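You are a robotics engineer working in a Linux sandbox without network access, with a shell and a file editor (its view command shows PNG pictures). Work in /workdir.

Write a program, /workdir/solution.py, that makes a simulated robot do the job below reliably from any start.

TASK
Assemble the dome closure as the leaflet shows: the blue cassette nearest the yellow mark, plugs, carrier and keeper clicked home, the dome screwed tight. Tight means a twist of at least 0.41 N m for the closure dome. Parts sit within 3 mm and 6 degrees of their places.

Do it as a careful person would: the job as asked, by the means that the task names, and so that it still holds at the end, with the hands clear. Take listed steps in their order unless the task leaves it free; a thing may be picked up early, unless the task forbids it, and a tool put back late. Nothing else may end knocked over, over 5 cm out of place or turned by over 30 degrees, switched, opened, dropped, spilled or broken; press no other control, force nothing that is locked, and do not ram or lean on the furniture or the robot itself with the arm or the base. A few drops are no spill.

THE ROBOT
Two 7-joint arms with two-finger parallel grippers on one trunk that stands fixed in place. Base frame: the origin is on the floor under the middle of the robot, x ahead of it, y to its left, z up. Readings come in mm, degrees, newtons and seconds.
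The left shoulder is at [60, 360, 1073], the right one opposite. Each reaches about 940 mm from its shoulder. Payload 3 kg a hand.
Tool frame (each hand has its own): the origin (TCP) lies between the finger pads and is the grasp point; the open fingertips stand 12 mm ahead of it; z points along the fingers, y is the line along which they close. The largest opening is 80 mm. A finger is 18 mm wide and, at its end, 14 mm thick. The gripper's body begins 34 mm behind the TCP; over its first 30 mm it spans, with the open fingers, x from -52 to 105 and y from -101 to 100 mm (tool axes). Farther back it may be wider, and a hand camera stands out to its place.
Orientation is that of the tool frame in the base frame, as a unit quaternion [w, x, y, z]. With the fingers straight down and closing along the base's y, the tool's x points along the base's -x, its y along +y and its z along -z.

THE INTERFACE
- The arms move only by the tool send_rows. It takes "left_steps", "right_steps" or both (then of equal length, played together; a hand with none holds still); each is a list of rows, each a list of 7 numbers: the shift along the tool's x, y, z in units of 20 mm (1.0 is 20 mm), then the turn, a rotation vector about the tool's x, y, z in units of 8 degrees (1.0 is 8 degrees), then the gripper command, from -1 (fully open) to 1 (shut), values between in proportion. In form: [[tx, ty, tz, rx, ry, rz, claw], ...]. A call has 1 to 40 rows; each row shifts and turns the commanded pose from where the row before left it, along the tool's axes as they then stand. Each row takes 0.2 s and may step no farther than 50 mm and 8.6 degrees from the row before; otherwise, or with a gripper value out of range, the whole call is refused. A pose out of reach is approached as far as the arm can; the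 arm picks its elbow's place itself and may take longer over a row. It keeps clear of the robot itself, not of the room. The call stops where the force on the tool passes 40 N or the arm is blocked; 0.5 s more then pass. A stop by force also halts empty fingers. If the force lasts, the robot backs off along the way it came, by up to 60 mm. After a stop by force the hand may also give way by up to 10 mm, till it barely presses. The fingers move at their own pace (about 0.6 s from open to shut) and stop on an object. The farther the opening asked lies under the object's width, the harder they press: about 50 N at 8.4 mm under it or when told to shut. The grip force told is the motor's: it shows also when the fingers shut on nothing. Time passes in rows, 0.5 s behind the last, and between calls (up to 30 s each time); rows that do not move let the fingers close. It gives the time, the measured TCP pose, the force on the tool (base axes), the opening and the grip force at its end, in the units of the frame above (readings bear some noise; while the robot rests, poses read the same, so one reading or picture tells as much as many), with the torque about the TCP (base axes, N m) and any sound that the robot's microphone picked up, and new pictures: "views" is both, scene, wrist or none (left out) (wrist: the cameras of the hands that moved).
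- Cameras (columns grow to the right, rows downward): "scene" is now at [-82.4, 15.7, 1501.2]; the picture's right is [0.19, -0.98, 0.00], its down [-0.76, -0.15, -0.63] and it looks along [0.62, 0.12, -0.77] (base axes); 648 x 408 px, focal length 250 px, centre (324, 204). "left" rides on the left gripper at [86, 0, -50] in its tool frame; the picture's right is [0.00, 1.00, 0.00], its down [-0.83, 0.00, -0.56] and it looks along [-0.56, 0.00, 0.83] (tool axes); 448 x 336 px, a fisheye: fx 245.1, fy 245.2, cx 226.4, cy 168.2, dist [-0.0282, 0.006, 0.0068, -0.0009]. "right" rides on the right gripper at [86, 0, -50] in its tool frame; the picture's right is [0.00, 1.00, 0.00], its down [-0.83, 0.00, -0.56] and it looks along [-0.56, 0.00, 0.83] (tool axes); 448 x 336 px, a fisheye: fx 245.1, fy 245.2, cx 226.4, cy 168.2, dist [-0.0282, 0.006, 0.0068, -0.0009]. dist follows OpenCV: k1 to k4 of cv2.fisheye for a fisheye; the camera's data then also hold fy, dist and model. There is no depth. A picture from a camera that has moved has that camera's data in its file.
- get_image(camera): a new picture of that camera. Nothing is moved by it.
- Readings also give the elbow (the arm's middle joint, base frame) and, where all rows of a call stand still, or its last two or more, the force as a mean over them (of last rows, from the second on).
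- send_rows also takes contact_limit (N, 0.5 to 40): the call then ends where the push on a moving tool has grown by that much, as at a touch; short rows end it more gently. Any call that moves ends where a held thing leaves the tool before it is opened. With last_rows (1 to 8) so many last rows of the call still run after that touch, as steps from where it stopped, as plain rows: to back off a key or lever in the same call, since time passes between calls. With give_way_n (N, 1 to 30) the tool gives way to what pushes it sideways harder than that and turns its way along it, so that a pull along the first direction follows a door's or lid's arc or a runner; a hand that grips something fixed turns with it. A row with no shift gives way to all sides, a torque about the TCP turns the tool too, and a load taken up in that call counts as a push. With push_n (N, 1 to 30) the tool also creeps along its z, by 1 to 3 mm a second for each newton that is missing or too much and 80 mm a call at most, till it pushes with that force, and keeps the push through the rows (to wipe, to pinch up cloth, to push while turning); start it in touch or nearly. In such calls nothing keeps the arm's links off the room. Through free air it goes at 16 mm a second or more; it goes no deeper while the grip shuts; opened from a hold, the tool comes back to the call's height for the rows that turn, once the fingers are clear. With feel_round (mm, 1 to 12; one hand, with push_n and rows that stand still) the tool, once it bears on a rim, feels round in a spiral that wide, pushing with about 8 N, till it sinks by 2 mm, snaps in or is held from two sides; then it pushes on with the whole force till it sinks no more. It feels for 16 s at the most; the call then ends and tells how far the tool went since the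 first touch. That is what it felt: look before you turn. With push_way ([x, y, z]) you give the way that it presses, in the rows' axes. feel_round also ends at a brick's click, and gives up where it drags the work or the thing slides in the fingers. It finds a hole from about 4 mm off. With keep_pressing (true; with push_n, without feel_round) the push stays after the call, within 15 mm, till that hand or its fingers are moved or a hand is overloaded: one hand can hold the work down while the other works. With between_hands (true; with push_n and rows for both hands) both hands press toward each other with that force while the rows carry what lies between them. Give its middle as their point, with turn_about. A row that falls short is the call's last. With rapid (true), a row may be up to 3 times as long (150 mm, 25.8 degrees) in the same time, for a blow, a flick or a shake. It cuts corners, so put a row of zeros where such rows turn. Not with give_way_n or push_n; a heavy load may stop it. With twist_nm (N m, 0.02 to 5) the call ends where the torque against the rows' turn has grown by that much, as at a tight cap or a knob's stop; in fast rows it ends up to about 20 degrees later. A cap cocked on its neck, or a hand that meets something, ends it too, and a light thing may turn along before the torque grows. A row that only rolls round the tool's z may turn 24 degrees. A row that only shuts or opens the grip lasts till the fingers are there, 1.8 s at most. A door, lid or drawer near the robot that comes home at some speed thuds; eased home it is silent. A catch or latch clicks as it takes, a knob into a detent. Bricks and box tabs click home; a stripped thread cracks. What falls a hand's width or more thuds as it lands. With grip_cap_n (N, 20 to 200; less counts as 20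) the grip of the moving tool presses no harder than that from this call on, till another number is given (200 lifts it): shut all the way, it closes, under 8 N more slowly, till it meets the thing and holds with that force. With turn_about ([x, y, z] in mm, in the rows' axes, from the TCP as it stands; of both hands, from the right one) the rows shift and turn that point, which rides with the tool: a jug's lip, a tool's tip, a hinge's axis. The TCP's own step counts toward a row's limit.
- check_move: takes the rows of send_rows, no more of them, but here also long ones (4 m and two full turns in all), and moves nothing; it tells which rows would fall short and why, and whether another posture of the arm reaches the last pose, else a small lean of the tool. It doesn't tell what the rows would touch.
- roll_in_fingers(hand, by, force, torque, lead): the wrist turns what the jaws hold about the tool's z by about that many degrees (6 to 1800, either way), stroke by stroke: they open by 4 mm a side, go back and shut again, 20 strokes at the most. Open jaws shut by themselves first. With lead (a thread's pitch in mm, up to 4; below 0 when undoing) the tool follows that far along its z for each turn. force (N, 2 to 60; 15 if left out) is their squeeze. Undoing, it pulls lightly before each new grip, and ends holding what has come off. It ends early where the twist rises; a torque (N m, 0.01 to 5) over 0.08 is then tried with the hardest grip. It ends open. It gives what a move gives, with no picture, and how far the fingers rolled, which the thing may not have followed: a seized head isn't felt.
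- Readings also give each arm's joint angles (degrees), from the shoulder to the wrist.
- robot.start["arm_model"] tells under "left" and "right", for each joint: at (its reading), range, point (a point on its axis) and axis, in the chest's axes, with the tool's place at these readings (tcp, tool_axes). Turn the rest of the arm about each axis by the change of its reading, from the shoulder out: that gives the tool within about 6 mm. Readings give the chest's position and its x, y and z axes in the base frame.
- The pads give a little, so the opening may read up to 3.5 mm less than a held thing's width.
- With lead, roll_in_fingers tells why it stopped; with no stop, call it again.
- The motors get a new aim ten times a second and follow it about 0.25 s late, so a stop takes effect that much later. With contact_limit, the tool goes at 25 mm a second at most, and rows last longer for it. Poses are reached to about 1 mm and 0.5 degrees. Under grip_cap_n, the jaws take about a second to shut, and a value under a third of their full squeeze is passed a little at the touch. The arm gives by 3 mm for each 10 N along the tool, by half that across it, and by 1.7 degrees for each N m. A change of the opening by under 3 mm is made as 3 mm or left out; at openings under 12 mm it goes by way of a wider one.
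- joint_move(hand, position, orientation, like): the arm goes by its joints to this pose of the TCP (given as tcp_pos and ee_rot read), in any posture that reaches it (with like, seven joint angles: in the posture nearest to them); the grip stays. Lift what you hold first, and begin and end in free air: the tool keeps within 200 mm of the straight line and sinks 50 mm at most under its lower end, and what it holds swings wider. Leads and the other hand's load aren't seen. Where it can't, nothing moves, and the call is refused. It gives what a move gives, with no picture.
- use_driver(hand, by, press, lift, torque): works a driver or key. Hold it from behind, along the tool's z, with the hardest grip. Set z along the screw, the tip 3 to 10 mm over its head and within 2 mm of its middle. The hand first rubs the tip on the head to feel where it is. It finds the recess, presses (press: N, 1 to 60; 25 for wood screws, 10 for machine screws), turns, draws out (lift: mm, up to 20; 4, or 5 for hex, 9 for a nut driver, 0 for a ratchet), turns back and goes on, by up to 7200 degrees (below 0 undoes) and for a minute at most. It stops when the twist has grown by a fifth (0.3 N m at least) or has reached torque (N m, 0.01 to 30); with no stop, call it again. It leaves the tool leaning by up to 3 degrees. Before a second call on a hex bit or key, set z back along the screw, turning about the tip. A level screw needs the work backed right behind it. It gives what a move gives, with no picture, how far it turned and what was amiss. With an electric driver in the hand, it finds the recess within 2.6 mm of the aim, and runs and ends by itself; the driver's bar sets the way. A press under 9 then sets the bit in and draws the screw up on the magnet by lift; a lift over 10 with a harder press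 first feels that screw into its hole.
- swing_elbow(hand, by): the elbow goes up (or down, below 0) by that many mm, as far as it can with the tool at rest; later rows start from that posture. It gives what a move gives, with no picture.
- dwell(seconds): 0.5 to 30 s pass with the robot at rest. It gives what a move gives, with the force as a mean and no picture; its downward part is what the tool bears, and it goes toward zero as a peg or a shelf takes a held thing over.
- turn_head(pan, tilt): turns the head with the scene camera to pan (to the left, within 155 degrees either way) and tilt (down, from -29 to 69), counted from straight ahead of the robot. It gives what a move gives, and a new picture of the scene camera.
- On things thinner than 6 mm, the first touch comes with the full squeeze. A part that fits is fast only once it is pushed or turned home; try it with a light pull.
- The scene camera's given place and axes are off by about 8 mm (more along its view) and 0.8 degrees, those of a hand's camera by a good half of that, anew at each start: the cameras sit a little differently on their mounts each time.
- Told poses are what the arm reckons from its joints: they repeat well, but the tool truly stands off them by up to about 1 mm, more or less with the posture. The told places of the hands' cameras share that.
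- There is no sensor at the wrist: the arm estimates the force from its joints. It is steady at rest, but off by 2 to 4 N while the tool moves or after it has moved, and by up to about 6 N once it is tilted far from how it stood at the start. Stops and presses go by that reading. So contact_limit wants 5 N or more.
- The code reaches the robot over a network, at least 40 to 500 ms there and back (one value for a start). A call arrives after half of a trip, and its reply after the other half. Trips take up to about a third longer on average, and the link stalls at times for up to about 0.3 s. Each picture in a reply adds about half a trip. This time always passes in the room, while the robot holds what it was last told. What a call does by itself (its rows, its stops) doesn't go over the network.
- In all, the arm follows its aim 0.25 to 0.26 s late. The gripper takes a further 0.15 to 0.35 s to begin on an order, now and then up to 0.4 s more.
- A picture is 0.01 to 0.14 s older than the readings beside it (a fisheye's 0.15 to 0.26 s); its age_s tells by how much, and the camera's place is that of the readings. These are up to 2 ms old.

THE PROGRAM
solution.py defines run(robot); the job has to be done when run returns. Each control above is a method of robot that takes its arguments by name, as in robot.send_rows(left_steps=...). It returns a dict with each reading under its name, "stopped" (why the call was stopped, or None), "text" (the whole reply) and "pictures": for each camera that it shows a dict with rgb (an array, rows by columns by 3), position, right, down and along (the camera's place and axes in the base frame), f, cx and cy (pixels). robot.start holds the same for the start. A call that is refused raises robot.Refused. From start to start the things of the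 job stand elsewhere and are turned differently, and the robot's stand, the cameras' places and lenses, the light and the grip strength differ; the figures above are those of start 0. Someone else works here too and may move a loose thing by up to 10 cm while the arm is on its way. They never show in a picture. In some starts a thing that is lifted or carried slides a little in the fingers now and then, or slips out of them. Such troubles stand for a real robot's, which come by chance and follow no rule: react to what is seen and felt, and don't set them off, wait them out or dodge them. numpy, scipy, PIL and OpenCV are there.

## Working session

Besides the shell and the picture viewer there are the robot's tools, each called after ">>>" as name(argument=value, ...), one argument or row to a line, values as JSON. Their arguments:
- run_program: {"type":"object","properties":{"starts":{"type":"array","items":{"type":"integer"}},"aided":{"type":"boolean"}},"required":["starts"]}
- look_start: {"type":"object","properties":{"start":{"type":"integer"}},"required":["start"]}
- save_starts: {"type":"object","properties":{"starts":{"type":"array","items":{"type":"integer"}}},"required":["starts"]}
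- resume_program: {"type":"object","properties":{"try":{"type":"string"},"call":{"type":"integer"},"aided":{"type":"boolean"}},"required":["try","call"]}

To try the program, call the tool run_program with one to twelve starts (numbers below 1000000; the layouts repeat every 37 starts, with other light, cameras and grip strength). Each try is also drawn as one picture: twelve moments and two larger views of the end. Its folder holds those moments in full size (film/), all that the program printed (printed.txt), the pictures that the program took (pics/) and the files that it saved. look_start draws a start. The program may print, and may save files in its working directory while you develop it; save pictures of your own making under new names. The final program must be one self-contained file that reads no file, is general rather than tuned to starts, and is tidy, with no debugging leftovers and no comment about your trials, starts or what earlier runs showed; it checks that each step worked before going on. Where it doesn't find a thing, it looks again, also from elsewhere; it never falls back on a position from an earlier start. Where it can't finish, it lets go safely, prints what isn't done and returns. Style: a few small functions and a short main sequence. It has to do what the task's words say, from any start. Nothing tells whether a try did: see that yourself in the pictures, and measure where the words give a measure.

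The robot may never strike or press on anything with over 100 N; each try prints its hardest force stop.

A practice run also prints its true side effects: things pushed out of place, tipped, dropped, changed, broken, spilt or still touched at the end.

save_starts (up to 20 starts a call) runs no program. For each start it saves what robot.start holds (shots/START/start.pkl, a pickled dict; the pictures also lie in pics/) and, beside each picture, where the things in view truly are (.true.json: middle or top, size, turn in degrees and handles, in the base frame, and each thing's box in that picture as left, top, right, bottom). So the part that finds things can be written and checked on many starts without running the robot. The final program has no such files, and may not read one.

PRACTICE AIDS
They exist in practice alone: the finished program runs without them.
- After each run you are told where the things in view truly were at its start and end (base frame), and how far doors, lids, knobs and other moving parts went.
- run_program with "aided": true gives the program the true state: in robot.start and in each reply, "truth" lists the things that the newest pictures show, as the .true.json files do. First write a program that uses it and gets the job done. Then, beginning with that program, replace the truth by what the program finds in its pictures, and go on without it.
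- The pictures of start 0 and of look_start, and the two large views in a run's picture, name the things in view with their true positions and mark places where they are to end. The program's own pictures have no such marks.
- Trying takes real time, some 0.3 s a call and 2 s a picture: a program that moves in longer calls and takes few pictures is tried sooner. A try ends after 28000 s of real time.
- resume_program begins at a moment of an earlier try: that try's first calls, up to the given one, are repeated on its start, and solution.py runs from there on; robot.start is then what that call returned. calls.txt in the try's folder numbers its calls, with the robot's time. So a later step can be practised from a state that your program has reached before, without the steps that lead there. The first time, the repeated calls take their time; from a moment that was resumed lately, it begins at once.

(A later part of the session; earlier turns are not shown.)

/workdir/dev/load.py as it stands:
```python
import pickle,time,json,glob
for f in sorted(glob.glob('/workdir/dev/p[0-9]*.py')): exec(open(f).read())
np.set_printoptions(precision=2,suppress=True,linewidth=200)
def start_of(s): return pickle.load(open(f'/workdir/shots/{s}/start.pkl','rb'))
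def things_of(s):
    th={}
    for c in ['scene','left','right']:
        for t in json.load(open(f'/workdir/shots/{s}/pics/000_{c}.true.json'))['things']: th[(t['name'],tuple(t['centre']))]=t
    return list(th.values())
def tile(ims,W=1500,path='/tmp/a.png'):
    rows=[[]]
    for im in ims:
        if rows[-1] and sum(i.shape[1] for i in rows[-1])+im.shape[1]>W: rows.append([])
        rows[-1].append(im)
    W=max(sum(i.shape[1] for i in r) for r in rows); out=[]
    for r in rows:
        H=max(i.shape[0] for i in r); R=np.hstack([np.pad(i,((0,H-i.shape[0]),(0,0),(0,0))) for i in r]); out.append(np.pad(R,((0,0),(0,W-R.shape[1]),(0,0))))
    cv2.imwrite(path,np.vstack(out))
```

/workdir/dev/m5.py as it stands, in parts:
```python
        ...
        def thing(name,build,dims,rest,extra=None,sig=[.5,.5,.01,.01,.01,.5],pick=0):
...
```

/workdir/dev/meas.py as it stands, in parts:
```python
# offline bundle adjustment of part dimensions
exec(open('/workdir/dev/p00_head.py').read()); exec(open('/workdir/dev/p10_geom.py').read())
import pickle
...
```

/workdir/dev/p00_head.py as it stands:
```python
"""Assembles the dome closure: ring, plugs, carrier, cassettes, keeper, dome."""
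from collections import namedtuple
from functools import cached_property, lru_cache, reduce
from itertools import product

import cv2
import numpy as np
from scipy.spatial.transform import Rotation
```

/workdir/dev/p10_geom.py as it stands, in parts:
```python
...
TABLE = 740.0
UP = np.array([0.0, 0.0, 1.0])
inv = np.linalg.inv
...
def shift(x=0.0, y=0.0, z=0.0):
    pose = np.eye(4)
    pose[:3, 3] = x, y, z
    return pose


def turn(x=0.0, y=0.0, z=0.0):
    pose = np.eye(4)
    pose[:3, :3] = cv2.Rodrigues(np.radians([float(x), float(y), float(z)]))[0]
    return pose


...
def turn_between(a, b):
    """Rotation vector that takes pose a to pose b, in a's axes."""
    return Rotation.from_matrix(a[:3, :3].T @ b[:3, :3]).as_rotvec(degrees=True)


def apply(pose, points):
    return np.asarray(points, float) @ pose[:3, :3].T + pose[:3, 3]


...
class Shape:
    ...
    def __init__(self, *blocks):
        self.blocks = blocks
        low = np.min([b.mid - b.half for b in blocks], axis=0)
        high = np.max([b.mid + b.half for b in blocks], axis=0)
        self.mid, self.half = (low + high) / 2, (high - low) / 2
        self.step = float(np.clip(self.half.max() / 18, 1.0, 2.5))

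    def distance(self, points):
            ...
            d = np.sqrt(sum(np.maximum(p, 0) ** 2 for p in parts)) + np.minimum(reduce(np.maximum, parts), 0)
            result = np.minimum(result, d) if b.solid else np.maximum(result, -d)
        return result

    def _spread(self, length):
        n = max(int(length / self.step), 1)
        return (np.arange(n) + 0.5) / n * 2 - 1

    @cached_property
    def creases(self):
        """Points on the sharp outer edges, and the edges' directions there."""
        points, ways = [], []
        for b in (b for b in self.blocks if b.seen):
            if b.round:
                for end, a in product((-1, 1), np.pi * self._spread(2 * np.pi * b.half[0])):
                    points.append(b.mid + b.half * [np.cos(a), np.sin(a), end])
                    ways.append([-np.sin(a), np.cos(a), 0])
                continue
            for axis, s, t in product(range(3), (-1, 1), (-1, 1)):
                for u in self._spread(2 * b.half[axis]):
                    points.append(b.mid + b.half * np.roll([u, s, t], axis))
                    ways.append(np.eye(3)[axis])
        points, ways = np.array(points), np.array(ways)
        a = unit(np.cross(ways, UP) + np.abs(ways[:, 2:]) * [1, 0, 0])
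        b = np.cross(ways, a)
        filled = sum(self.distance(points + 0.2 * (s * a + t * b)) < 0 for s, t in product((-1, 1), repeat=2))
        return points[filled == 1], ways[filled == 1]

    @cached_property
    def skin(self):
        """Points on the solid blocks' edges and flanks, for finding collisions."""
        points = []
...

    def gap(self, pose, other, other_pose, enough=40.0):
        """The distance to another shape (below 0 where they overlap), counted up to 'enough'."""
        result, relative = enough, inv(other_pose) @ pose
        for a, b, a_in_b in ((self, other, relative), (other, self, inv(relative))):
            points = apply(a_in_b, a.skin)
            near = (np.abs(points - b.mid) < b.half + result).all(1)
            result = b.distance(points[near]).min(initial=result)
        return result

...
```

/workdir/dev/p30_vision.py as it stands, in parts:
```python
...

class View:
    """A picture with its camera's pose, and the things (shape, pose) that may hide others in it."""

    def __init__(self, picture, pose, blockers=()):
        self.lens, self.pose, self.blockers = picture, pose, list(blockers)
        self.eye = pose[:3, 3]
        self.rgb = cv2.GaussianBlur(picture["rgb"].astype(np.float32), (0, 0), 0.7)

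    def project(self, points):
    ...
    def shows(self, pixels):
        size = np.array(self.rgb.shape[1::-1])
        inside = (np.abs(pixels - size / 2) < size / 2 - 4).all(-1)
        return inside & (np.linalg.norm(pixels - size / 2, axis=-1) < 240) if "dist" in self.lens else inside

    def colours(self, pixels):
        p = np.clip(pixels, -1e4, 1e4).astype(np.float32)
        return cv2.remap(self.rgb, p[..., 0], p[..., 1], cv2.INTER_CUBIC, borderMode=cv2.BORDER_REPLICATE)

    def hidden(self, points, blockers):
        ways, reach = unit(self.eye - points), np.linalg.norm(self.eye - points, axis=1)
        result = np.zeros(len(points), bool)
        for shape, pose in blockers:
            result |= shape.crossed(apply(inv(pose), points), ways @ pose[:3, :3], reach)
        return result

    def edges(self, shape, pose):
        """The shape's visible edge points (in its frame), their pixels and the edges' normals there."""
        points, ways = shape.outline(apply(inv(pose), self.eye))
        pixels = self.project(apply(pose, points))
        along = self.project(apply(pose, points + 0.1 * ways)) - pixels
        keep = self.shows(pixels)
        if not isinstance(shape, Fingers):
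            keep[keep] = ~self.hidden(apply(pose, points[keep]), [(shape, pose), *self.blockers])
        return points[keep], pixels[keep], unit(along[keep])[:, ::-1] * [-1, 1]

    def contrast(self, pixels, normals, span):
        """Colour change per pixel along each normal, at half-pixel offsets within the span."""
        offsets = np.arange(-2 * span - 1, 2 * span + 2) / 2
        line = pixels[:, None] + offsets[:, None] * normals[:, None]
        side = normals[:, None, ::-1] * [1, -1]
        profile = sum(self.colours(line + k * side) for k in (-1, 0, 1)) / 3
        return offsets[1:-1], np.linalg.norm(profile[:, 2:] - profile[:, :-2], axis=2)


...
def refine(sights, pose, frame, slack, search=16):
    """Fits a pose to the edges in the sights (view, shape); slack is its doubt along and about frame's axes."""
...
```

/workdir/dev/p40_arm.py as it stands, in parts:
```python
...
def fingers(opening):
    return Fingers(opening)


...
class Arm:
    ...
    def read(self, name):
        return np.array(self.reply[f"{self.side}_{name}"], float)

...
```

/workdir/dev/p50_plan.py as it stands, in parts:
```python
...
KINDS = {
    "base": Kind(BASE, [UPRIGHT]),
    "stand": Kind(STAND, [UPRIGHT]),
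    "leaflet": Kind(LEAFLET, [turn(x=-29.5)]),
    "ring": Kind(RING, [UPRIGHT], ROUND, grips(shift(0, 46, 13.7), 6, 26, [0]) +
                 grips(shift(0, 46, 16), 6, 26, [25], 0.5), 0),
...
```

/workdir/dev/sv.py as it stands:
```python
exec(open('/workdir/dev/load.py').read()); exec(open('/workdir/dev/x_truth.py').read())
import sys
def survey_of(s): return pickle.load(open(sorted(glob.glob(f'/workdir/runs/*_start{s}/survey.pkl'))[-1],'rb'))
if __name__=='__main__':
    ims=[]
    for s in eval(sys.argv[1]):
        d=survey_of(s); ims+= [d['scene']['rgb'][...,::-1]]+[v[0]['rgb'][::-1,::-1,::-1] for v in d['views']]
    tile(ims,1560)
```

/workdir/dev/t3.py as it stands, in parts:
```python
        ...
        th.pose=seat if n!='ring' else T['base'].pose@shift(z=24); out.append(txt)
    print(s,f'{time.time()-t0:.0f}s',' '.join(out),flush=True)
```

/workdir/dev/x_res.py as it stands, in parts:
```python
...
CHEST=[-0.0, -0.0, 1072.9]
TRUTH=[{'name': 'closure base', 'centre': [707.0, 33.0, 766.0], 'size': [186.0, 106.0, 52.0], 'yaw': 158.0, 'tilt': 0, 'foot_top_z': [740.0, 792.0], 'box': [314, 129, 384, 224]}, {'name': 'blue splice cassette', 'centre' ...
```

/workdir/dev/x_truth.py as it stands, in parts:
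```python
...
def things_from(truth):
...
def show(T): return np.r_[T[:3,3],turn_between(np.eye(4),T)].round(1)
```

View /tmp/a.png

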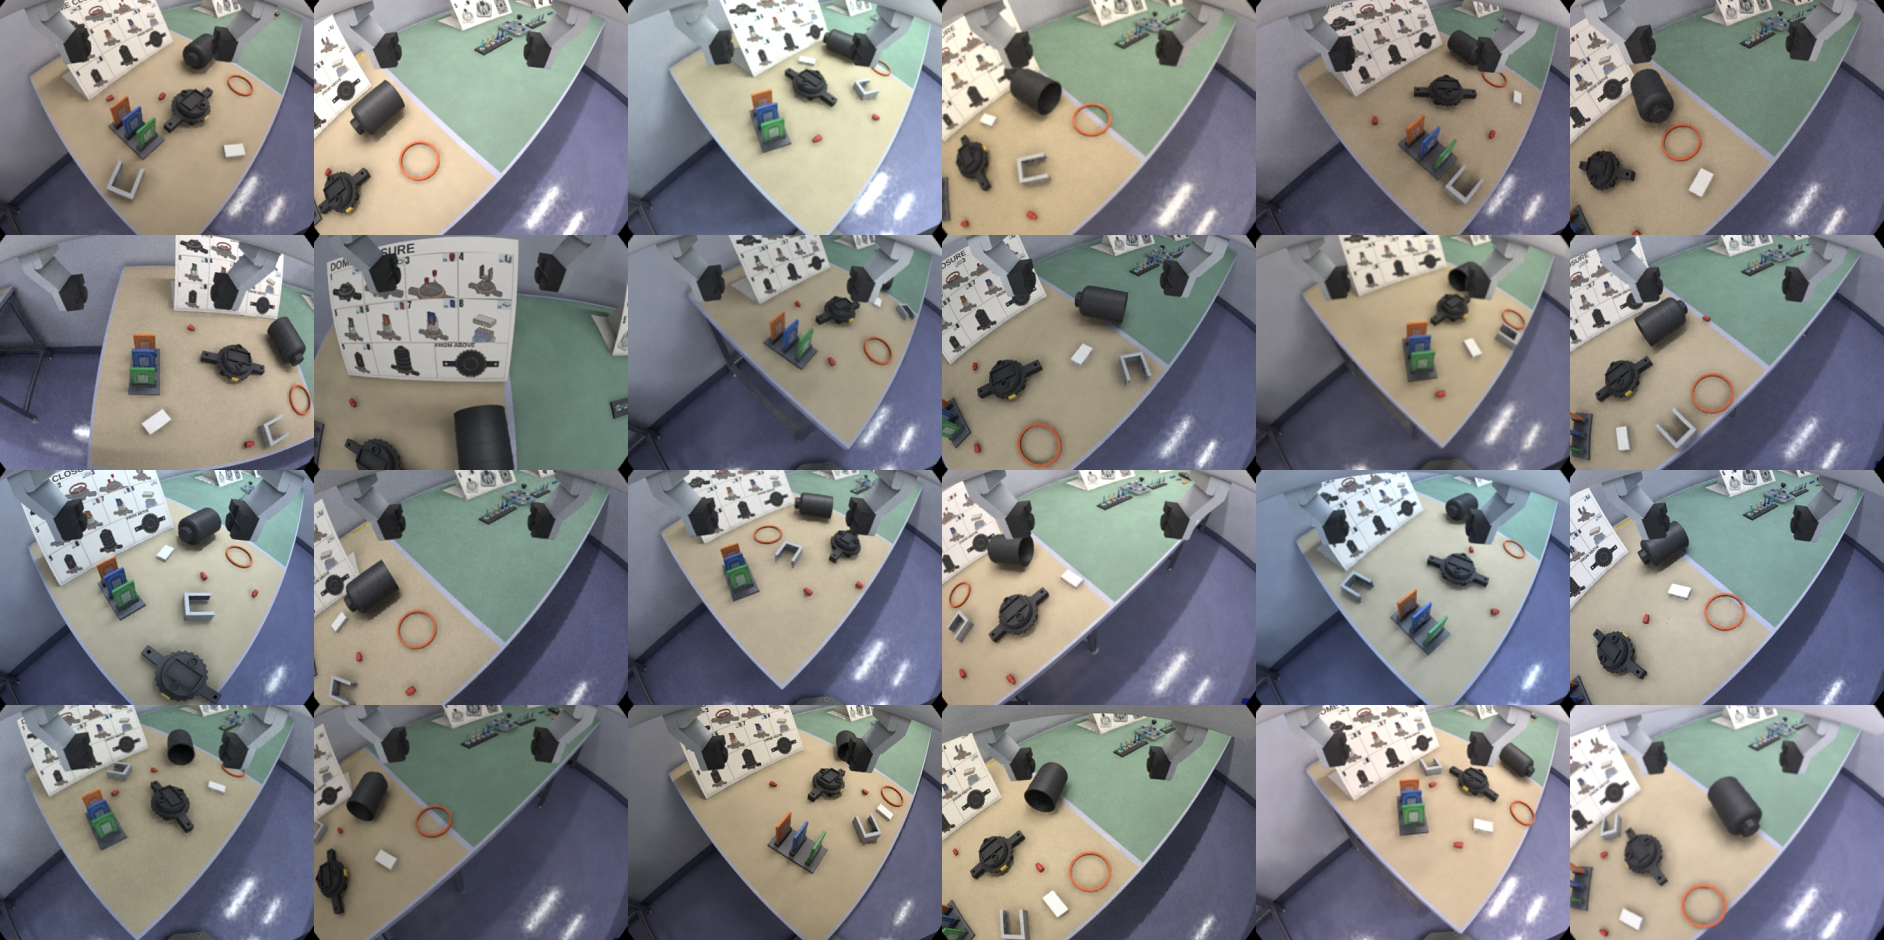

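```bash
cd /workdir/dev; cat >> sv.py <<'EOF'
def truth_of(d):
    u={}
    for t in d['truth']: u[(t['name'],tuple(np.round(t['centre'],-1)))]=t
    return things_from(list(u.values()))
EOF
python - <<'EOF'
import re
s=open('/workdir/dev/sv.py').read()
a,b=s.split("if __name__"); b,c=b.split("def truth_of")
open('/workdir/dev/sv.py','w').write(a+"def truth_of"+c+"if __name__"+b)
EOF
cat > c1.py <<'EOF'
exec(open('/workdir/dev/sv.py').read().split("if __name__")[0])
import collections
C=collections.defaultdict(list); rng=np.random.default_rng(0)
for s in range(37,50):
    d=survey_of(s); T=truth_of(d)
    for k,(lens,cam,tool) in enumerate(d['views']):
        if (s,k//2) in((41,1),(44,0)): continue
        v=View(lens,cam); bl=[(t.shape,t.pose) for t in T.values()]+[(fingers(80),tool)]
        def col(P,skip=None):
            px=v.project(P); ok=v.shows(px)&~v.hidden(P,[b for b in bl if b[0] is not skip])
            return v.colours(px[ok][None])[0] if ok.sum()>3 else None
        b=T['base'].pose; P=np.c_[b[:2,3]+rng.normal(size=(300,2))*60,np.full(300,TABLE)]
        tab=col(P)
        if tab is None or len(tab)<100: continue
        tab=np.median(tab,0)
        grey=np.median(v.rgb[328:334,150:300].reshape(-1,3),0)
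        C['grey'].append(np.log(grey/tab)[None])
        C['tabraw'].append(np.log(tab/128)[None])
        for n,t in T.items():
            P=t.shape.mid+rng.uniform(-1,1,(3000,3))*t.shape.half; P=P[t.shape.distance(P)<-min(2,t.shape.half.min()*.6)][:100]
            if n=='leaflet': P=np.c_[rng.uniform(-200,200,100),np.full(100,-3),rng.uniform(5,100,100)]
            c=col(apply(t.pose,P),t.shape)
            if c is not None and len(c)>50: C[n.rstrip('01')].append(np.log((c+3)/(tab+3)))
for n,L in C.items():
    f=lambda c:np.c_[c.mean(1),c[:,0]-c[:,1],c[:,2]-c[:,1]]
    med=np.array([np.median(f(c),0) for c in L]); al=f(np.vstack(L))
    print(f'{n:8s}',len(L),'med lum,r-g,b-g',np.median(med,0),'min',med.min(0),'max',med.max(0),'pix10/90',np.percentile(al,10,0),np.percentile(al,90,0))
EOF
python c1.py
```

```text
grey     46 med lum,r-g,b-g [-0.06 -0.11  0.17] min [-0.39 -0.22  0.11] max [ 0.32 -0.03  0.23] pix10/90 [-0.14 -0.21  0.13] [ 0.22 -0.06  0.22]
tabraw   46 med lum,r-g,b-g [ 0.21  0.09 -0.17] min [-0.16 -0.01 -0.24] max [ 0.47  0.12 -0.06] pix10/90 [ 0.    0.03 -0.21] [ 0.41  0.12 -0.14]
base     46 med lum,r-g,b-g [-1.1  -0.08  0.2 ] min [-1.28 -0.1   0.16] max [-0.68 -0.07  0.23] pix10/90 [-1.45 -0.11  0.17] [-0.76 -0.06  0.23]
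blue     27 med lum,r-g,b-g [-0.72 -0.37  0.53] min [-1.07 -0.5   0.07] max [-0.37 -0.28  0.67] pix10/90 [-1.01 -0.55 -0.16] [-0.46 -0.19  0.68]
orange   29 med lum,r-g,b-g [-0.65  0.34 -0.13] min [-1.04 -0.37 -0.25] max [-0.32  0.4   0.44] pix10/90 [-0.94 -0.37 -0.38] [-0.37  0.45  0.58]
green    24 med lum,r-g,b-g [-0.63 -0.49 -0.19] min [-0.94 -0.65 -0.26] max [-0.36 -0.42 -0.05] pix10/90 [-0.87 -0.68 -0.32] [-0.31 -0.21  0.06]
ring     45 med lum,r-g,b-g [-0.41  0.43 -0.19] min [-0.85  0.17 -0.38] max [-0.2   0.52 -0.06] pix10/90 [-0.75  0.32 -0.28] [-0.21  0.53 -0.1 ]
plug     78 med lum,r-g,b-g [-0.57  0.72  0.07] min [-0.85  0.49 -0.01] max [-0.34  0.82  0.16] pix10/90 [-0.85  0.56  0.  ] [-0.38  0.81  0.11]
carrier  38 med lum,r-g,b-g [-0.3  -0.09  0.18] min [-0.71 -0.1   0.14] max [ 0.18 -0.06  0.21] pix10/90 [-0.8  -0.1   0.13] [ 0.15 -0.06  0.2 ]
keeper   40 med lum,r-g,b-g [ 0.38 -0.08  0.15] min [ 0.16 -0.12  0.06] max [ 0.56 -0.02  0.17] pix10/90 [ 0.07 -0.1   0.11] [ 0.48 -0.05  0.17]
dome     35 med lum,r-g,b-g [-1.04 -0.08  0.19] min [-1.39 -0.11  0.11] max [-0.73 -0.05  0.24] pix10/90 [-1.38 -0.11  0.11] [-0.71 -0.04  0.22]
leaflet  43 med lum,r-g,b-g [ 0.25 -0.06  0.13] min [ 0.07 -0.1   0.1 ] max [ 0.39 -0.04  0.16] pix10/90 [-0.96 -0.08  0.11] [ 0.38 -0.04  0.16]
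stand    2 med lum,r-g,b-g [-0.74 -0.09  0.21] min [-0.91 -0.1   0.2 ] max [-0.57 -0.09  0.22] pix10/90 [-1.34 -0.23  0.07] [-0.48 -0.08  0.24]
```

```bash
cd /workdir/dev; python - <<'EOF'
s=open('p10_geom.py').read()
s=s.replace('''    def gap(self''','''    @cached_property
    def cloud(self):
        """Points that lie densely over the whole surface, for drawing silhouettes."""
        grid = np.stack(np.meshgrid(*(np.linspace(m - h, m + h, 2 + int(3 * h / self.cell))
                                      for m, h in zip(self.mid, self.half - 0.2))), -1).reshape(-1, 3)
        return grid[np.abs(self.distance(grid) / self.cell + 0.2) < 0.4]

    def gap(self''',1)
s=s.replace('''        self.step = float(np.clip(self.half.max() / 18, 1.0, 2.5))
''','''        self.cell = max(self.half.max() / 18, 1.0)
''').replace("n = max(int(length / self.step), 1)","n = max(int(length / min(self.cell, 2.5)), 1)")
open('p10_geom.py','w').write(s)
s=open('p30_vision.py').read()
s=s.replace('''    def colours(self, pixels):
        p = np.clip(pixels, -1e4, 1e4).astype(np.float32)
        return cv2.remap(self.rgb, p[..., 0], p[..., 1], cv2.INTER_CUBIC, borderMode=cv2.BORDER_REPLICATE)
''','''    @cached_property
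    def tints(self):
        """Each pixel's lightness, redness and blueness against the table's, which is warmer than the hand's grey."""
        tints = np.log(self.rgb + 4) @ np.float32([[1 / 12, 1, 0], [1 / 12, -1, -1], [1 / 12, 0, 1]])
        tan = np.median(tints[-8:-2, 150:300], (0, 1)) + np.float32([0, 0.11, -0.17])
        for reach in (0.12, 0.06):
            near = (np.linalg.norm((tints - tan)[..., 1:], axis=2) < reach) & (tints[..., 0] > tan[0] - 0.2)
            tan = np.median(tints[near], 0) if near.sum() > 1000 else tan
        return tints - tan

    def likeness(self, points, colour):
        """How much the picture has this colour where the points lie, from 0 to 1."""
        tints = sample(self.tints, self.project(points))
        scale = np.minimum(np.linalg.norm(tints, axis=-1), 0.6 * np.linalg.norm(colour)) if any(colour) else 0.15
        return 1 / (1 + (np.linalg.norm(tints - colour, axis=-1) / (scale + 1e-6)) ** 4)
''')
s=s.replace("self.colours(line + k * side)","sample(self.rgb, line + k * side)")
s=s.replace('''class View:''','''def sample(image, pixels):
    p = np.atleast_2d(*np.clip(np.moveaxis(pixels, -1, 0), -1e4, 1e4).astype(np.float32))
    return cv2.remap(image, *p, cv2.INTER_CUBIC, borderMode=cv2.BORDER_REPLICATE)


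class View:''',1)
s=s.replace('''    def edges(self''','''    def sees(self, points):
        seen = self.shows(self.project(points))
        seen[seen] = ~self.hidden(points[seen], self.blockers)
        return seen

    def edges(self''',1)
open('p30_vision.py','w').write(s)
EOF
cat > p55_find.py <<'EOF'


# ---------------------------------------------------------------- finding things by colour and silhouette

def level_grid(centre, height, cell, n):
    steps = np.arange(-n, n + 1) * cell
    return np.dstack([*np.meshgrid(centre[0] + steps, centre[1] + steps), np.full((2 * n + 1,) * 2, height)])


def patches(view, thing, most=3):
    """Points at half the thing's height where the view shows a patch of about its colour and size."""
    size = thing.shape.half.max()
    grid = level_grid(view.eye + [150, 0, 0] * view.pose[0, 2], TABLE + thing.shape.half.min(), max(size / 4, 4), int(560 / max(size / 4, 4)))
    chart = view.likeness(grid, thing.colour) * view.sees(grid)
    sigma = 0.7 * size / max(size / 4, 4)
    blob = cv2.GaussianBlur(chart, (0, 0), sigma) - cv2.GaussianBlur(chart, (0, 0), 2 * sigma)
    peaks = (blob >= cv2.dilate(blob, np.ones((7, 7)))) & (blob > 0.01)
    return grid[peaks][np.argsort(-blob[peaks])[:most]]


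def silhouettes(view, thing, point):
    """For each way the thing can rest, the pose near the point that fills its colour best, with a score."""
    shape, cell, eye = thing.shape, thing.shape.cell, view.eye
    for rest in thing.kind.rests:
        mid = apply(rest, shape.mid)
        centre = eye + (point - eye) * (eye[2] - TABLE - mid[2]) / (eye[2] - point[2])
        grid = level_grid(centre, centre[2], cell, 56)
        seen = view.sees(grid)
        colour, table = (np.float32(view.likeness(grid, c) * seen) for c in (thing.colour, (0, 0, 0)))
        inner, outer, best = np.float32(colour - 0.5 * seen), np.float32(0.5 * seen - colour + 0.3 * table), []
        for yaw in range(0, 360, 12):
            pose = shift(*centre[:2], TABLE) @ turn(z=yaw) @ shift(*-mid[:2]) @ rest
            rays = apply(pose, shape.cloud) - eye
            cells = np.rint(((eye - centre) + rays * (centre[2] - eye[2]) / np.minimum(rays[:, 2:], -1))[:, :2] / cell)
            filled = np.zeros((73, 73), np.float32)
            filled[tuple(36 + cells[np.abs(cells).max(1) <= 36].astype(int).T[::-1])] = 1
            filled = cv2.morphologyEx(filled, cv2.MORPH_CLOSE, np.ones((2, 2)))
            around = cv2.dilate(filled, np.ones((9, 9))) - cv2.dilate(filled, np.ones((3, 3)))
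            score = sum(cv2.matchTemplate(a, b / (b.sum() + 1), cv2.TM_CCORR) for a, b in ((inner, filled), (outer, around)))
            _, top, _, at = cv2.minMaxLoc(score)
            best.append((top, shift(*(np.array(at) - 20) * cell) @ pose))
        yield max(best, key=lambda b: b[0])
EOF
cat > f1.py <<'EOF'
exec(open('/workdir/dev/sv.py').read().split("if __name__")[0])
COL=dict(leaflet=(.07,-.06,.14),base=(-.27,-.08,.2),dome=(-.27,-.08,.2),green=(-.16,-.5,-.19),blue=(-.18,-.4,.55),orange=(-.14,.38,-.17),carrier=(-.05,-.09,.18),ring=(-.11,.43,-.19),keeper=(.09,-.08,.15),plug0=(-.14,.7,.07),plug1=(-.14,.7,.07))
KINDS['cassette']=KINDS['cassette']._replace(rests=[shift(z=8)])
def err(t,pose):
    d=apply(pose,t.shape.mid)-apply(t.pose,t.shape.mid); a=turn_between(t.pose,pose)
    return np.linalg.norm(d)
for s in eval(sys.argv[1]):
    d=survey_of(s); T=truth_of(d); t0=time.time(); print(s,end=' ')
    for n in COL:
        if n not in T: continue
        t=T[n]; t.colour=COL[n]; c=[]
        done=[(T[m].shape,T[m].pose) for m in list(COL)[:list(COL).index(n)] if m in T]
        for lens,cam,tool in d['views']:
            v=View(lens,cam,[(fingers(80),tool)]+done)
            for p in patches(v,t): c+=list(silhouettes(v,t,p))
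        e=[min(err(T[m],p) for m in T if m[:4]==n[:4]) for _,p in c]; lim=40 if n=='leaflet' else 15
        good=max([(sc,x) for (sc,_),x in zip(c,e) if x<lim],default=(0,0)); bad=max([(sc,x) for (sc,_),x in zip(c,e) if x>=lim],default=(0,0))
        print(f"{n[:3]} {good[0]:.2f}({good[1]:.0f})/{bad[0]:.2f}({bad[1]:.0f})",end=' ')
    print(f'{time.time()-t0:.0f}s')
EOF
python f1.py "range(37,50)"
```

```text
37 Traceback (most recent call last):
  File "/workdir/dev/f1.py", line 15, in <module>
    for p in patches(v,t): c+=list(silhouettes(v,t,p))
             ~~~~~~~^^^^^
  File "<string>", line 13, in patches
TypeError: can't multiply sequence by non-int of type 'numpy.float64'
```

```bash
cd /workdir/dev; sed -i 's/view.eye + \[150, 0, 0\] \* view.pose\[0, 2\]/apply(view.pose, 200 * UP)/' p55_find.py; python f1.py "range(37,50)"
```

```text
Still running in the background as job /tmp/bash_jobs.1000/12da4fccaf2b (pid 3102).
```

```bash
cat /tmp/bash_jobs.1000/12da4fccaf2b/stdout | cut -c1-300; top -bn1 | head -12
```

```text
top - 05:46:51 up  1:30,  0 users,  load average: 1.02, 0.96, 0.61
Tasks: 84 total, 2 running, 82 sleep, 0 d-sleep, 0 stopped, 0 zombie
%Cpu(s): 45.2 us,  2.4 sy,  0.0 ni, 42.9 id,  2.4 wa,  0.0 hi,  0.0 si,  7.1 st 
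MiB Mem :   3984.7 total,   3405.6 free,    413.2 used,    386.9 buff/cache     
MiB Swap:      0.0 total,      0.0 free,      0.0 used.   3571.6 avail Mem 

  PID USER      PR  NI    VIRT    RES    SHR S  %CPU  %MEM     TIME+ COMMAND
 3105 agent     20   0  518124 134720  49112 R  97.1   3.3   8:22.74 python3.13
    1 root      10 -10   65936  13408   9968 S   0.0   0.3   0:20.61 process_a+
    2 root      20   0       0      0      0 S   0.0   0.0   0:00.00 kthreadd
    3 root      20   0       0      0      0 S   0.0   0.0   0:00.00 pool_work+
    4 root       0 -20       0      0      0 I   0.0   0.0   0:00.00 kworker/R+
```

```bash
cd /workdir/dev; kill -- -3102; timeout 300 python -u -m cProfile -s tottime f1.py "[37]" 2>&1 | head -24 | cut -c1-260
```

```text
37 lea 0.00(0)/0.61(51) bas 1.08(8)/0.76(384) dom 0.68(8)/0.89(15) gre 0.77(2)/0.22(639) blu 0.72(3)/0.33(248) ora 0.62(3)/0.60(427) car 0.00(0)/0.59(19) rin 0.64(3)/0.34(229) kee 1.01(2)/0.43(700) plu 1.12(1)/0.46(149) plu 1.09(1)/0.46(149) 62s
         890081 function calls (875425 primitive calls) in 63.977 seconds

   Ordered by: internal time

   ncalls  tottime  percall  cumtime  percall filename:lineno(function)
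     1085   18.451    0.017   25.775    0.024 <string>:70(distance)
     8160   12.532    0.002   12.532    0.002 {matchTemplate}
    17888    5.796    0.000    5.796    0.000 {method 'reduce' of 'numpy.ufunc' objects}
      260    5.026    0.019   48.094    0.185 <string>:21(silhouettes)
     1077    4.568    0.004   32.813    0.030 <string>:147(crossed)
    18080    4.247    0.000    4.247    0.000 <string>:78(<genexpr>)
     5657    1.760    0.000    1.772    0.000 <string>:35(apply)
     9215    1.641    0.000   18.816    0.002 {built-in method builtins.sum}
     5135    1.615    0.000    1.615    0.000 {built-in method _functools.reduce}
      496    0.870    0.002    0.983    0.002 <string>:21(project)
       44    0.622    0.014    1.672    0.038 <string>:36(tints)
     1464    0.450    0.000    1.358    0.001 _linalg.py:2623(norm)
     4080    0.426    0.000    0.426    0.000 {morphologyEx}
      316    0.370    0.001    0.370    0.001 {remap}
      180    0.288    0.002   34.035    0.189 <string>:52(hidden)
     8204    0.215    0.000    0.215    0.000 {dilate}
    64/61    0.193    0.003    0.215    0.004 {built-in method _imp.create_dynamic}
    16590    0.185    0.000    0.238    0.000 _twodim_base_impl.py:176(eye)
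```

```bash
cd /workdir/dev; python - <<'EOF'
s=open('p30_vision.py').read()
s=s.replace('''    def sees(self, points):
        seen = self.shows(self.project(points))
        seen[seen] = ~self.hidden(points[seen], self.blockers)
        return seen
''','''    @cached_property
    def depths(self):
        """Roughly how far each pixel sees before one of the known things is in the way."""
        result = np.full(self.rgb.shape[:2], 1e4, np.float32)
        for shape, pose in self.blockers:
            points = apply(pose, shape.cloud)
            pixels, far = self.project(points), np.linalg.norm(points - self.eye, axis=1)
            keep = self.shows(pixels)
            if keep.any():
                own = np.full_like(result, 1e4)
                np.minimum.at(own, tuple(pixels[keep].astype(int).T[::-1]), np.float32(far[keep]))
                dot = int(shape.cell * self.lens["f"] / np.median(far[keep]) * 0.45) * 2 + 3
                result = np.minimum(result, cv2.erode(own, np.ones((dot, dot))))
        return result

    def sees(self, points):
        pixels = self.project(points)
        return self.shows(pixels) & (sample(self.depths, pixels, cv2.INTER_NEAREST) > np.linalg.norm(points - self.eye, axis=-1))
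''')
s=s.replace("def sample(image, pixels):","def sample(image, pixels, how=cv2.INTER_CUBIC):").replace("*p, cv2.INTER_CUBIC,","*p, how,")
open('p30_vision.py','w').write(s)
s=open('p10_geom.py').read()
s=s.replace("self.cell = max(self.half.max() / 18, 1.0)","self.cell = max(self.half.max() / 14, 1.2)").replace("min(self.cell, 2.5)","min(0.8 * self.cell, 2.5)")
open('p10_geom.py','w').write(s)
EOF
cat > p55_find.py <<'EOF'


# ---------------------------------------------------------------- finding things by colour and silhouette

def level_grid(centre, cell, n):
    steps = np.arange(-n, n + 1) * cell
    return centre + np.dstack([*np.meshgrid(steps, steps), np.zeros((2 * n + 1,) * 2)])


def patches(view, thing, most=3):
    """Points low over the table where the view shows a patch of about the thing's colour and size."""
    size = thing.shape.half.max()
    cell = max(size / 4, 5)
    grid = level_grid([*apply(view.pose, 200 * UP)[:2], TABLE + thing.shape.half.min()], cell, int(520 / cell))
    chart = view.likeness(grid, thing.colour) * view.sees(grid)
    blob = cv2.GaussianBlur(chart, (0, 0), 0.7 * size / cell) - cv2.GaussianBlur(chart, (0, 0), 1.4 * size / cell)
    peaks = (blob >= cv2.dilate(blob, np.ones((7, 7)))) & (blob > 0.01)
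    return grid[peaks][np.argsort(-blob[peaks])[:most]]


def silhouette(view, thing, rest, point):
    """The resting pose near the line of sight to the point that fills its colour best, with a score."""
    shape, cell, eye, mid = thing.shape, thing.shape.cell, view.eye, apply(rest, thing.shape.mid)
    centre = eye + (point - eye) * (eye[2] - TABLE - mid[2]) / (eye[2] - point[2])
    grid = level_grid(centre, cell, 39)
    seen = view.sees(grid)
    colour, table = (view.likeness(grid, c) * seen for c in (thing.colour, (0, 0, 0)))
    chart, found = np.float32(np.dstack([colour - 0.5 * seen, 0.5 * seen - colour + 0.3 * table])), []
    for yaw in range(0, 360, 12):
        pose = shift(*centre[:2], TABLE) @ turn(z=yaw) @ shift(*-mid[:2]) @ rest
        rays = apply(pose, shape.cloud) - eye
        cells = np.rint((eye - centre + rays * (centre[2] - eye[2]) / np.minimum(rays[:, 2:], -1))[:, :2] / cell)
        filled = np.zeros((53, 53), np.float32)
        filled[tuple(26 + cells[np.abs(cells).max(1) <= 26].astype(int).T[::-1])] = 1
        filled = cv2.dilate(filled, np.ones((3, 3)))
        inside, around = cv2.erode(filled, np.ones((3, 3))), cv2.dilate(filled, np.ones((7, 7))) - filled
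        stencil = np.dstack([inside / (inside.sum() + 1), around / (around.sum() + 1)])
        _, score, _, at = cv2.minMaxLoc(cv2.matchTemplate(chart, stencil, cv2.TM_CCORR))
        found.append((score, shift(*(np.array(at) - 13) * cell) @ pose))
    return max(found, key=lambda f: f[0])
EOF
python - <<'EOF'
s=open('/workdir/dev/f1.py').read()
s=s.replace("for p in patches(v,t): c+=list(silhouettes(v,t,p))","""for p in patches(v,t):
                for rest in t.kind.rests:
                    r=silhouette(v,t,rest,p)
                    if r[0]>.35: r=silhouette(v,t,rest,apply(r[1],t.shape.mid))
                    c.append(r)""")
open('/workdir/dev/f1.py','w').write(s)
EOF
export OMP_NUM_THREADS=1; timeout 300 python -u -m cProfile -s tottime f1.py "[37]" 2>&1 | head -14 | cut -c1-260
```

```text
37 lea 0.61(15)/0.56(217) bas 1.09(2)/0.79(386) dom 0.87(8)/0.88(27) gre 0.77(1)/0.21(508) blu 0.74(3)/0.34(253) ora 0.64(2)/0.60(419) car 0.00(0)/0.60(15) rin 0.62(2)/0.34(277) kee 0.99(1)/0.44(697) plu 1.13(1)/0.35(151) plu 1.09(1)/0.37(181) 17s
         1011894 function calls (997238 primitive calls) in 17.900 seconds

   Ordered by: internal time

   ncalls  tottime  percall  cumtime  percall filename:lineno(function)
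     6090    7.271    0.001    7.271    0.001 {matchTemplate}
      203    2.830    0.014   14.336    0.071 <string>:21(silhouette)
    22379    1.948    0.000    1.948    0.000 {method 'reduce' of 'numpy.ufunc' objects}
     6988    0.704    0.000    0.709    0.000 <string>:35(apply)
       44    0.476    0.011    1.192    0.027 <string>:36(tints)
      961    0.476    0.000    0.556    0.001 <string>:21(project)
     2214    0.315    0.000    0.864    0.000 _linalg.py:2623(norm)
      697    0.222    0.000    0.222    0.000 {remap}
```

```bash
cd /workdir/dev; python - <<'EOF'
s=open('p55_find.py').read()
a=s.index("    chart, found =")
s=s[:a]+'''    charts = np.float32([colour - 0.5 * seen, 0.5 * seen - colour + 0.3 * table])
    poses = [shift(*centre[:2], TABLE) @ turn(z=yaw) @ shift(*-mid[:2]) @ rest for yaw in range(0, 360, 12)]
    stencils = np.zeros((len(poses), 2, 53, 53), np.float32)
    for pose, (inside, around) in zip(poses, stencils):
        rays = apply(pose, shape.cloud) - eye
        x, y = (np.rint((eye[i] - centre[i] + rays[:, i] * (centre[2] - eye[2]) / np.minimum(rays[:, 2], -1)) / cell) for i in (0, 1))
        keep = np.maximum(np.abs(x), np.abs(y)) <= 26
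        inside[26 + y[keep].astype(int), 26 + x[keep].astype(int)] = 1
        filled = cv2.dilate(inside, np.ones((3, 3)))
        inside[:], around[:] = cv2.erode(filled, np.ones((3, 3))), cv2.dilate(filled, np.ones((7, 7))) - filled
    stencils /= stencils.sum((2, 3), keepdims=True) + 1
    scores = irfft2((rfft2(charts, (80, 80)) * rfft2(stencils, (80, 80)).conj()).sum(1))[:, :27, :27]
    k, y, x = np.unravel_index(scores.argmax(), scores.shape)
    return scores.max(), shift((x - 13) * cell, (y - 13) * cell) @ poses[k]
'''
open('p55_find.py','w').write(s)
s=open('p00_head.py').read()
s=s.replace("from scipy.spatial","from scipy.fft import irfft2, rfft2\nfrom scipy.spatial")
open('p00_head.py','w').write(s)
EOF
cat > f2.py <<'EOF'
exec(open('/workdir/dev/f1.py').read().split("for s in eval")[0])
ims=[]
def draw(v,shape,pose,im,col,sc):
    P,px,_=v.edges(shape,pose)
    for p in px: cv2.circle(im,tuple(np.int32((p+.5)*sc)),1,col,-1)
for s,n in eval(sys.argv[1]):
    d=survey_of(s); T=truth_of(d); t=T[n]; t.colour=COL[n]
    done=[(T[m].shape,T[m].pose) for m in list(COL)[:list(COL).index(n)] if m in T]
    for lens,cam,tool in d['views']:
        v=View(lens,cam,[(fingers(80),tool)]+done); c=apply(t.pose,t.shape.mid)
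        if not v.shows(v.project(c)): continue
        g=level_grid(c,t.shape.cell/2,78); L=v.likeness(g,t.colour)*v.sees(g)
        r=max((silhouette(v,t,rest,c) for rest in t.kind.rests),key=lambda r:r[0]); print(n,round(r[0],2),show(inv(t.pose)@r[1]))
        im=cv2.resize(np.clip(sample(v.rgb,v.project(g)),0,255).astype(np.uint8)[...,::-1],None,fx=2,fy=2)
        Lm=cv2.resize(cv2.cvtColor((L*255).astype(np.uint8),cv2.COLOR_GRAY2BGR),None,fx=2,fy=2)
        for pose,col in((t.pose,(0,255,0)),(r[1],(0,0,255))):
            P=apply(pose,v.edges(t.shape,pose)[0])-v.eye; P=(v.eye-c+P*(c[2]-v.eye[2])/P[:,2:])[:,:2]/t.shape.cell*4+157
            for p in P: cv2.circle(Lm,tuple(np.int32(p)),1,col,-1)
        ims+=[im,Lm]
tile(ims,1900)
EOF
python f2.py "[(37,'carrier'),(37,'dome'),(37,'leaflet')]"
```

```text
carrier 0.74 [   1.6    0.    65.2   -0.  -178.    -0. ]
carrier 0.6 [   2.     0.    62.8   -0.  -178.    -0. ]
dome 0.72 [-11.4   0.  122.4 123.7 123.7   7.6]
dome 0.88 [   4.3    0.   117.6 -124.7 -124.7    5.4]
dome 0.31 [-11.2   0.  -19.1  50.5  50.5  79.3]
dome 0.88 [  14.5    0.   118.8 -124.7 -124.7    5.4]
leaflet 0.55 [ -5.3 -27.7 -15.7  -0.  -50.7  89.6]
leaflet 0.62 [34.5  0.1  0.   0.  -3.4  6.1]
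leaflet 0.39 [121.6 -51.7 -29.3  -0.  -62.5 110.5]
```

View /tmp/a.png

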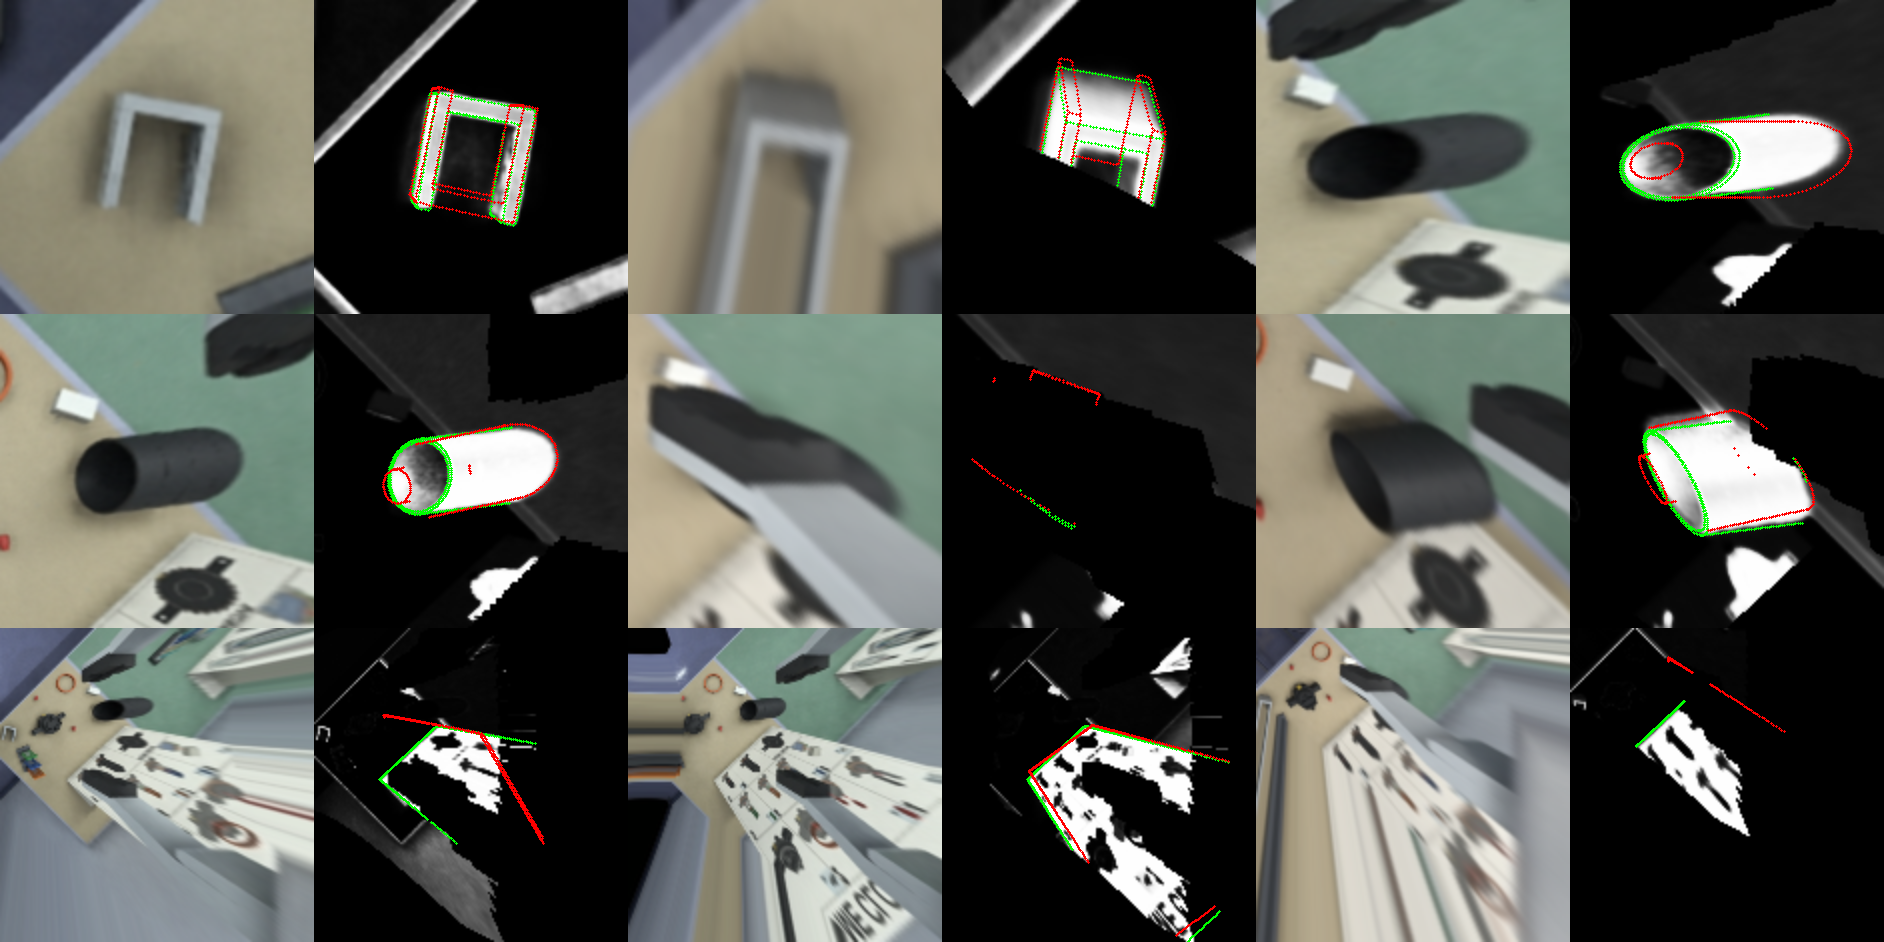

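```bash
cd /workdir/dev; python - <<'EOF'
s=open('p10_geom.py').read()
s=s.replace("return grid[np.abs(self.distance(grid) / self.cell + 0.2) < 0.4]","return grid[np.abs(self.distance(grid) / self.cell + 0.4) < 0.4]")
open('p10_geom.py','w').write(s)
s=open('p30_vision.py').read()
s=s.replace("        return tints - tan\n","        return np.maximum(tints - tan, np.float32([-0.3, -9, -9]))\n")
open('p30_vision.py','w').write(s)
s=open('p55_find.py').read()
a=s.index("    k, y, x = np.unravel")
s=s[:a]+'''    tops = scores.max((1, 2))
    peaks = [k for k in np.argsort(-tops) if tops[k] >= max(tops[k - 1], tops[(k + 1) % len(tops)], tops.max() - 0.15)]
    return [(tops[k], shift(*(np.array(cv2.minMaxLoc(scores[k])[3]) - 13) * cell) @ poses[k]) for k in peaks[:3]]


def measure(views, thing, pose, slack, search=16):
    return refine([(view, thing.shape) for view in views], pose, shift(*apply(pose, thing.shape.mid)), slack, search)


def candidates(views, thing, others):
    """Places where the thing may rest, as (merit, fit), the likeliest first."""
    found = []
    for view in views:
        for point, rest in product(patches(view, thing), thing.kind.rests):
            score, pose = silhouette(view, thing, rest, point)[0]
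            found += silhouette(view, thing, rest, apply(pose, thing.shape.mid)) if score > 0.3 else []
    found = [f for f in found if all(thing.shape.gap(f[1], t.shape, t.pose, 0) > -6 for t in others)]
    found.sort(key=lambda f: -f[0])
    doubt = 1.5 + thing.shape.cell
    fits = [(score, measure(views, thing, pose, [doubt, doubt, 0.5, 0.3, 0.3, 5])) for score, pose in found[:8] if score > found[0][0] - 0.25]
    return sorted(((0.4 * score + fit.quality, fit) for score, fit in fits), key=lambda f: -f[0])
'''
open('p55_find.py','w').write(s)
EOF
cat > f3.py <<'EOF'
exec(open('/workdir/dev/f1.py').read().split("for s in eval")[0])
def aerr(t,p):
    a=inv(t.pose)@p
    if t.name[:4] in('plug','dome','ring','carr'): e=np.degrees(np.arccos(np.clip(a[2,2],-1,1)))
    else: e=np.linalg.norm(turn_between(t.pose,p)); e=min(e,abs(180-e)) if t.name!='leaflet' else e
    return e
if __name__=='__main__':
  for s in eval(sys.argv[1]):
    d=survey_of(s); T=truth_of(d); t0=time.time(); print(s,end=' ')
    for n in COL:
        if n not in T: continue
        t=T[n]; t.colour=COL[n]
        others=[T[m] for m in list(COL)[:list(COL).index(n)] if m in T]
        views=[View(lens,cam,[(fingers(80),tool)]+[(o.shape,o.pose) for o in others]) for k,(lens,cam,tool) in enumerate(d['views']) if (s,k//2) not in((41,1),(44,0))]
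        c=candidates(views,t,others)
        e=[min((err(T[m],f.pose),aerr(T[m],f.pose)) for m in T if m[:4]==n[:4]) for _,f in c]; lim=30 if n=='leaflet' else 10
        good=max([(sc,*x) for (sc,_),x in zip(c,e) if x[0]<lim and x[1]<20],default=(0,0,0)); bad=max([(sc,*x) for (sc,_),x in zip(c,e) if x[0]>=lim or x[1]>=20],default=(0,0,0))
        print(f"{n[:3]} {good[0]:.2f}({good[1]:.0f},{good[2]:.0f})"+(f"{'!!' if bad[0]>good[0] else '/'}{bad[0]:.2f}({bad[1]:.0f},{bad[2]:.0f})" if bad[0]>good[0]-.15 else ''),end=' ')
    print(f'{time.time()-t0:.0f}s',flush=True)
EOF
export OMP_NUM_THREADS=1 OPENBLAS_NUM_THREADS=1; (timeout 550 python -u f3.py "range(37,43)" > /tmp/o1 2>&1 & timeout 550 python -u f3.py "range(43,50)" > /tmp/o2 2>&1; wait); cat /tmp/o1 /tmp/o2
```

```text
37 lea 1.09(5,1) bas 1.04(1,0) dom 1.05(1,0)!!1.06(28,180) gre 0.83(0,1) blu 0.96(1,0) ora 1.00(0,2) car 1.01(0,0) rin 1.21(1,0) kee 1.21(1,1) plu 1.26(0,2) plu 1.22(1,1) 26s
38 lea 1.15(4,1) bas 1.03(2,0) dom 1.20(2,0) gre 0.81(2,6) blu 0.94(1,1) ora 0.90(1,0) car 0.00(0,0)!!0.32(570,120) rin 1.20(1,0) kee 1.13(1,0) plu 1.16(2,1)/1.01(1,168) plu 1.14(1,1)/1.01(1,168) 26s
39 lea 1.04(5,1) bas 1.01(2,0) dom 0.95(3,0) gre 0.74(1,0) blu 0.89(1,0) ora 0.97(1,0) car 1.01(3,0) rin 1.01(2,0) kee 1.15(1,1) plu 1.09(2,2) plu 1.09(2,2) 37s
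40 lea 1.18(3,1) bas 0.99(1,0) dom 1.16(0,1) gre 0.81(1,4) blu 0.90(1,0) ora 0.88(1,1) car 1.09(0,0) rin 1.16(1,0) kee 1.22(1,1) plu 1.14(2,4) plu 1.14(2,4) 27s
41 lea 1.12(6,1) bas 1.09(1,0) dom 1.03(2,0) gre 0.83(1,0) blu 1.08(1,1) ora 1.08(1,0) car 0.00(0,0)!!0.34(753,109) rin 1.13(1,0) kee 1.19(1,1) plu 1.28(0,0) plu 1.28(0,0) 8s
42 lea 1.20(4,1) bas 0.99(2,0) dom 1.06(3,1) gre 0.76(2,0) blu 0.88(2,3) ora 0.93(1,2) car 1.02(2,0) rin 1.23(1,0) kee 1.19(2,0) plu 1.15(1,4)/1.08(8,172) plu 1.15(1,4) 27s
43 lea 1.14(5,2) bas 1.01(1,0) dom 1.07(1,0) gre 0.80(1,0) blu 0.83(0,0) ora 0.84(1,0) car 1.03(1,1) rin 1.08(1,0) kee 1.16(1,0) plu 1.14(1,1) plu 0.96(1,7)/0.94(2,150) 28s
44 lea 0.00(0,0)!!0.45(257,134) bas 0.92(2,0) dom 1.13(1,1) gre 0.00(0,0)!!0.55(31,57) blu 0.00(0,0)!!1.01(971,9) ora 0.00(0,0)!!0.43(455,90) car 0.96(2,1) rin 1.21(1,0) kee 1.21(1,0) plu 1.27(1,0) plu 1.27(1,0) 11s
45 lea 1.08(5,1) bas 1.09(1,0) dom 1.06(2,0) gre 0.84(1,1) blu 0.99(1,0) ora 0.94(1,0) car 1.11(2,0)/0.98(1,180) rin 1.18(2,0) kee 1.07(1,0) plu 1.19(1,2) plu 1.19(1,2) 36s
46 lea 1.11(4,1) bas 1.13(1,1) dom 0.00(0,0)!!0.50(346,90) gre 0.79(1,1) blu 0.94(1,1) ora 0.89(1,1) car 0.95(1,0) rin 1.15(1,0) kee 1.25(1,1) plu 1.28(1,0) plu 1.25(1,2) 28s
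47 lea 1.02(4,1) bas 0.96(2,1) dom 1.09(2,0)/1.06(31,180) gre 0.74(1,1) blu 0.90(1,1) ora 0.91(1,0) car 1.08(1,0) rin 1.08(2,0) kee 1.19(1,1) plu 1.13(1,2)/1.02(7,178) plu 1.13(1,3)/1.02(7,178) 29s
48 lea 1.12(2,1) bas 1.12(2,0) dom 0.99(3,0)!!1.05(31,179) gre 0.90(1,0) blu 0.81(3,7) ora 0.94(1,1) car 1.11(1,0) rin 1.13(2,0) kee 1.20(1,0) plu 1.18(1,1)/1.08(0,173) plu 1.14(2,3) 28s
49 lea 1.16(4,1) bas 1.01(1,0) dom 1.14(1,1) gre 0.80(1,0) blu 0.87(1,1) ora 0.85(0,1) car 1.09(1,0) rin 1.12(1,0) kee 1.19(1,1) plu 1.18(1,1) plu 1.09(1,0)/0.95(1,166) 24s
```

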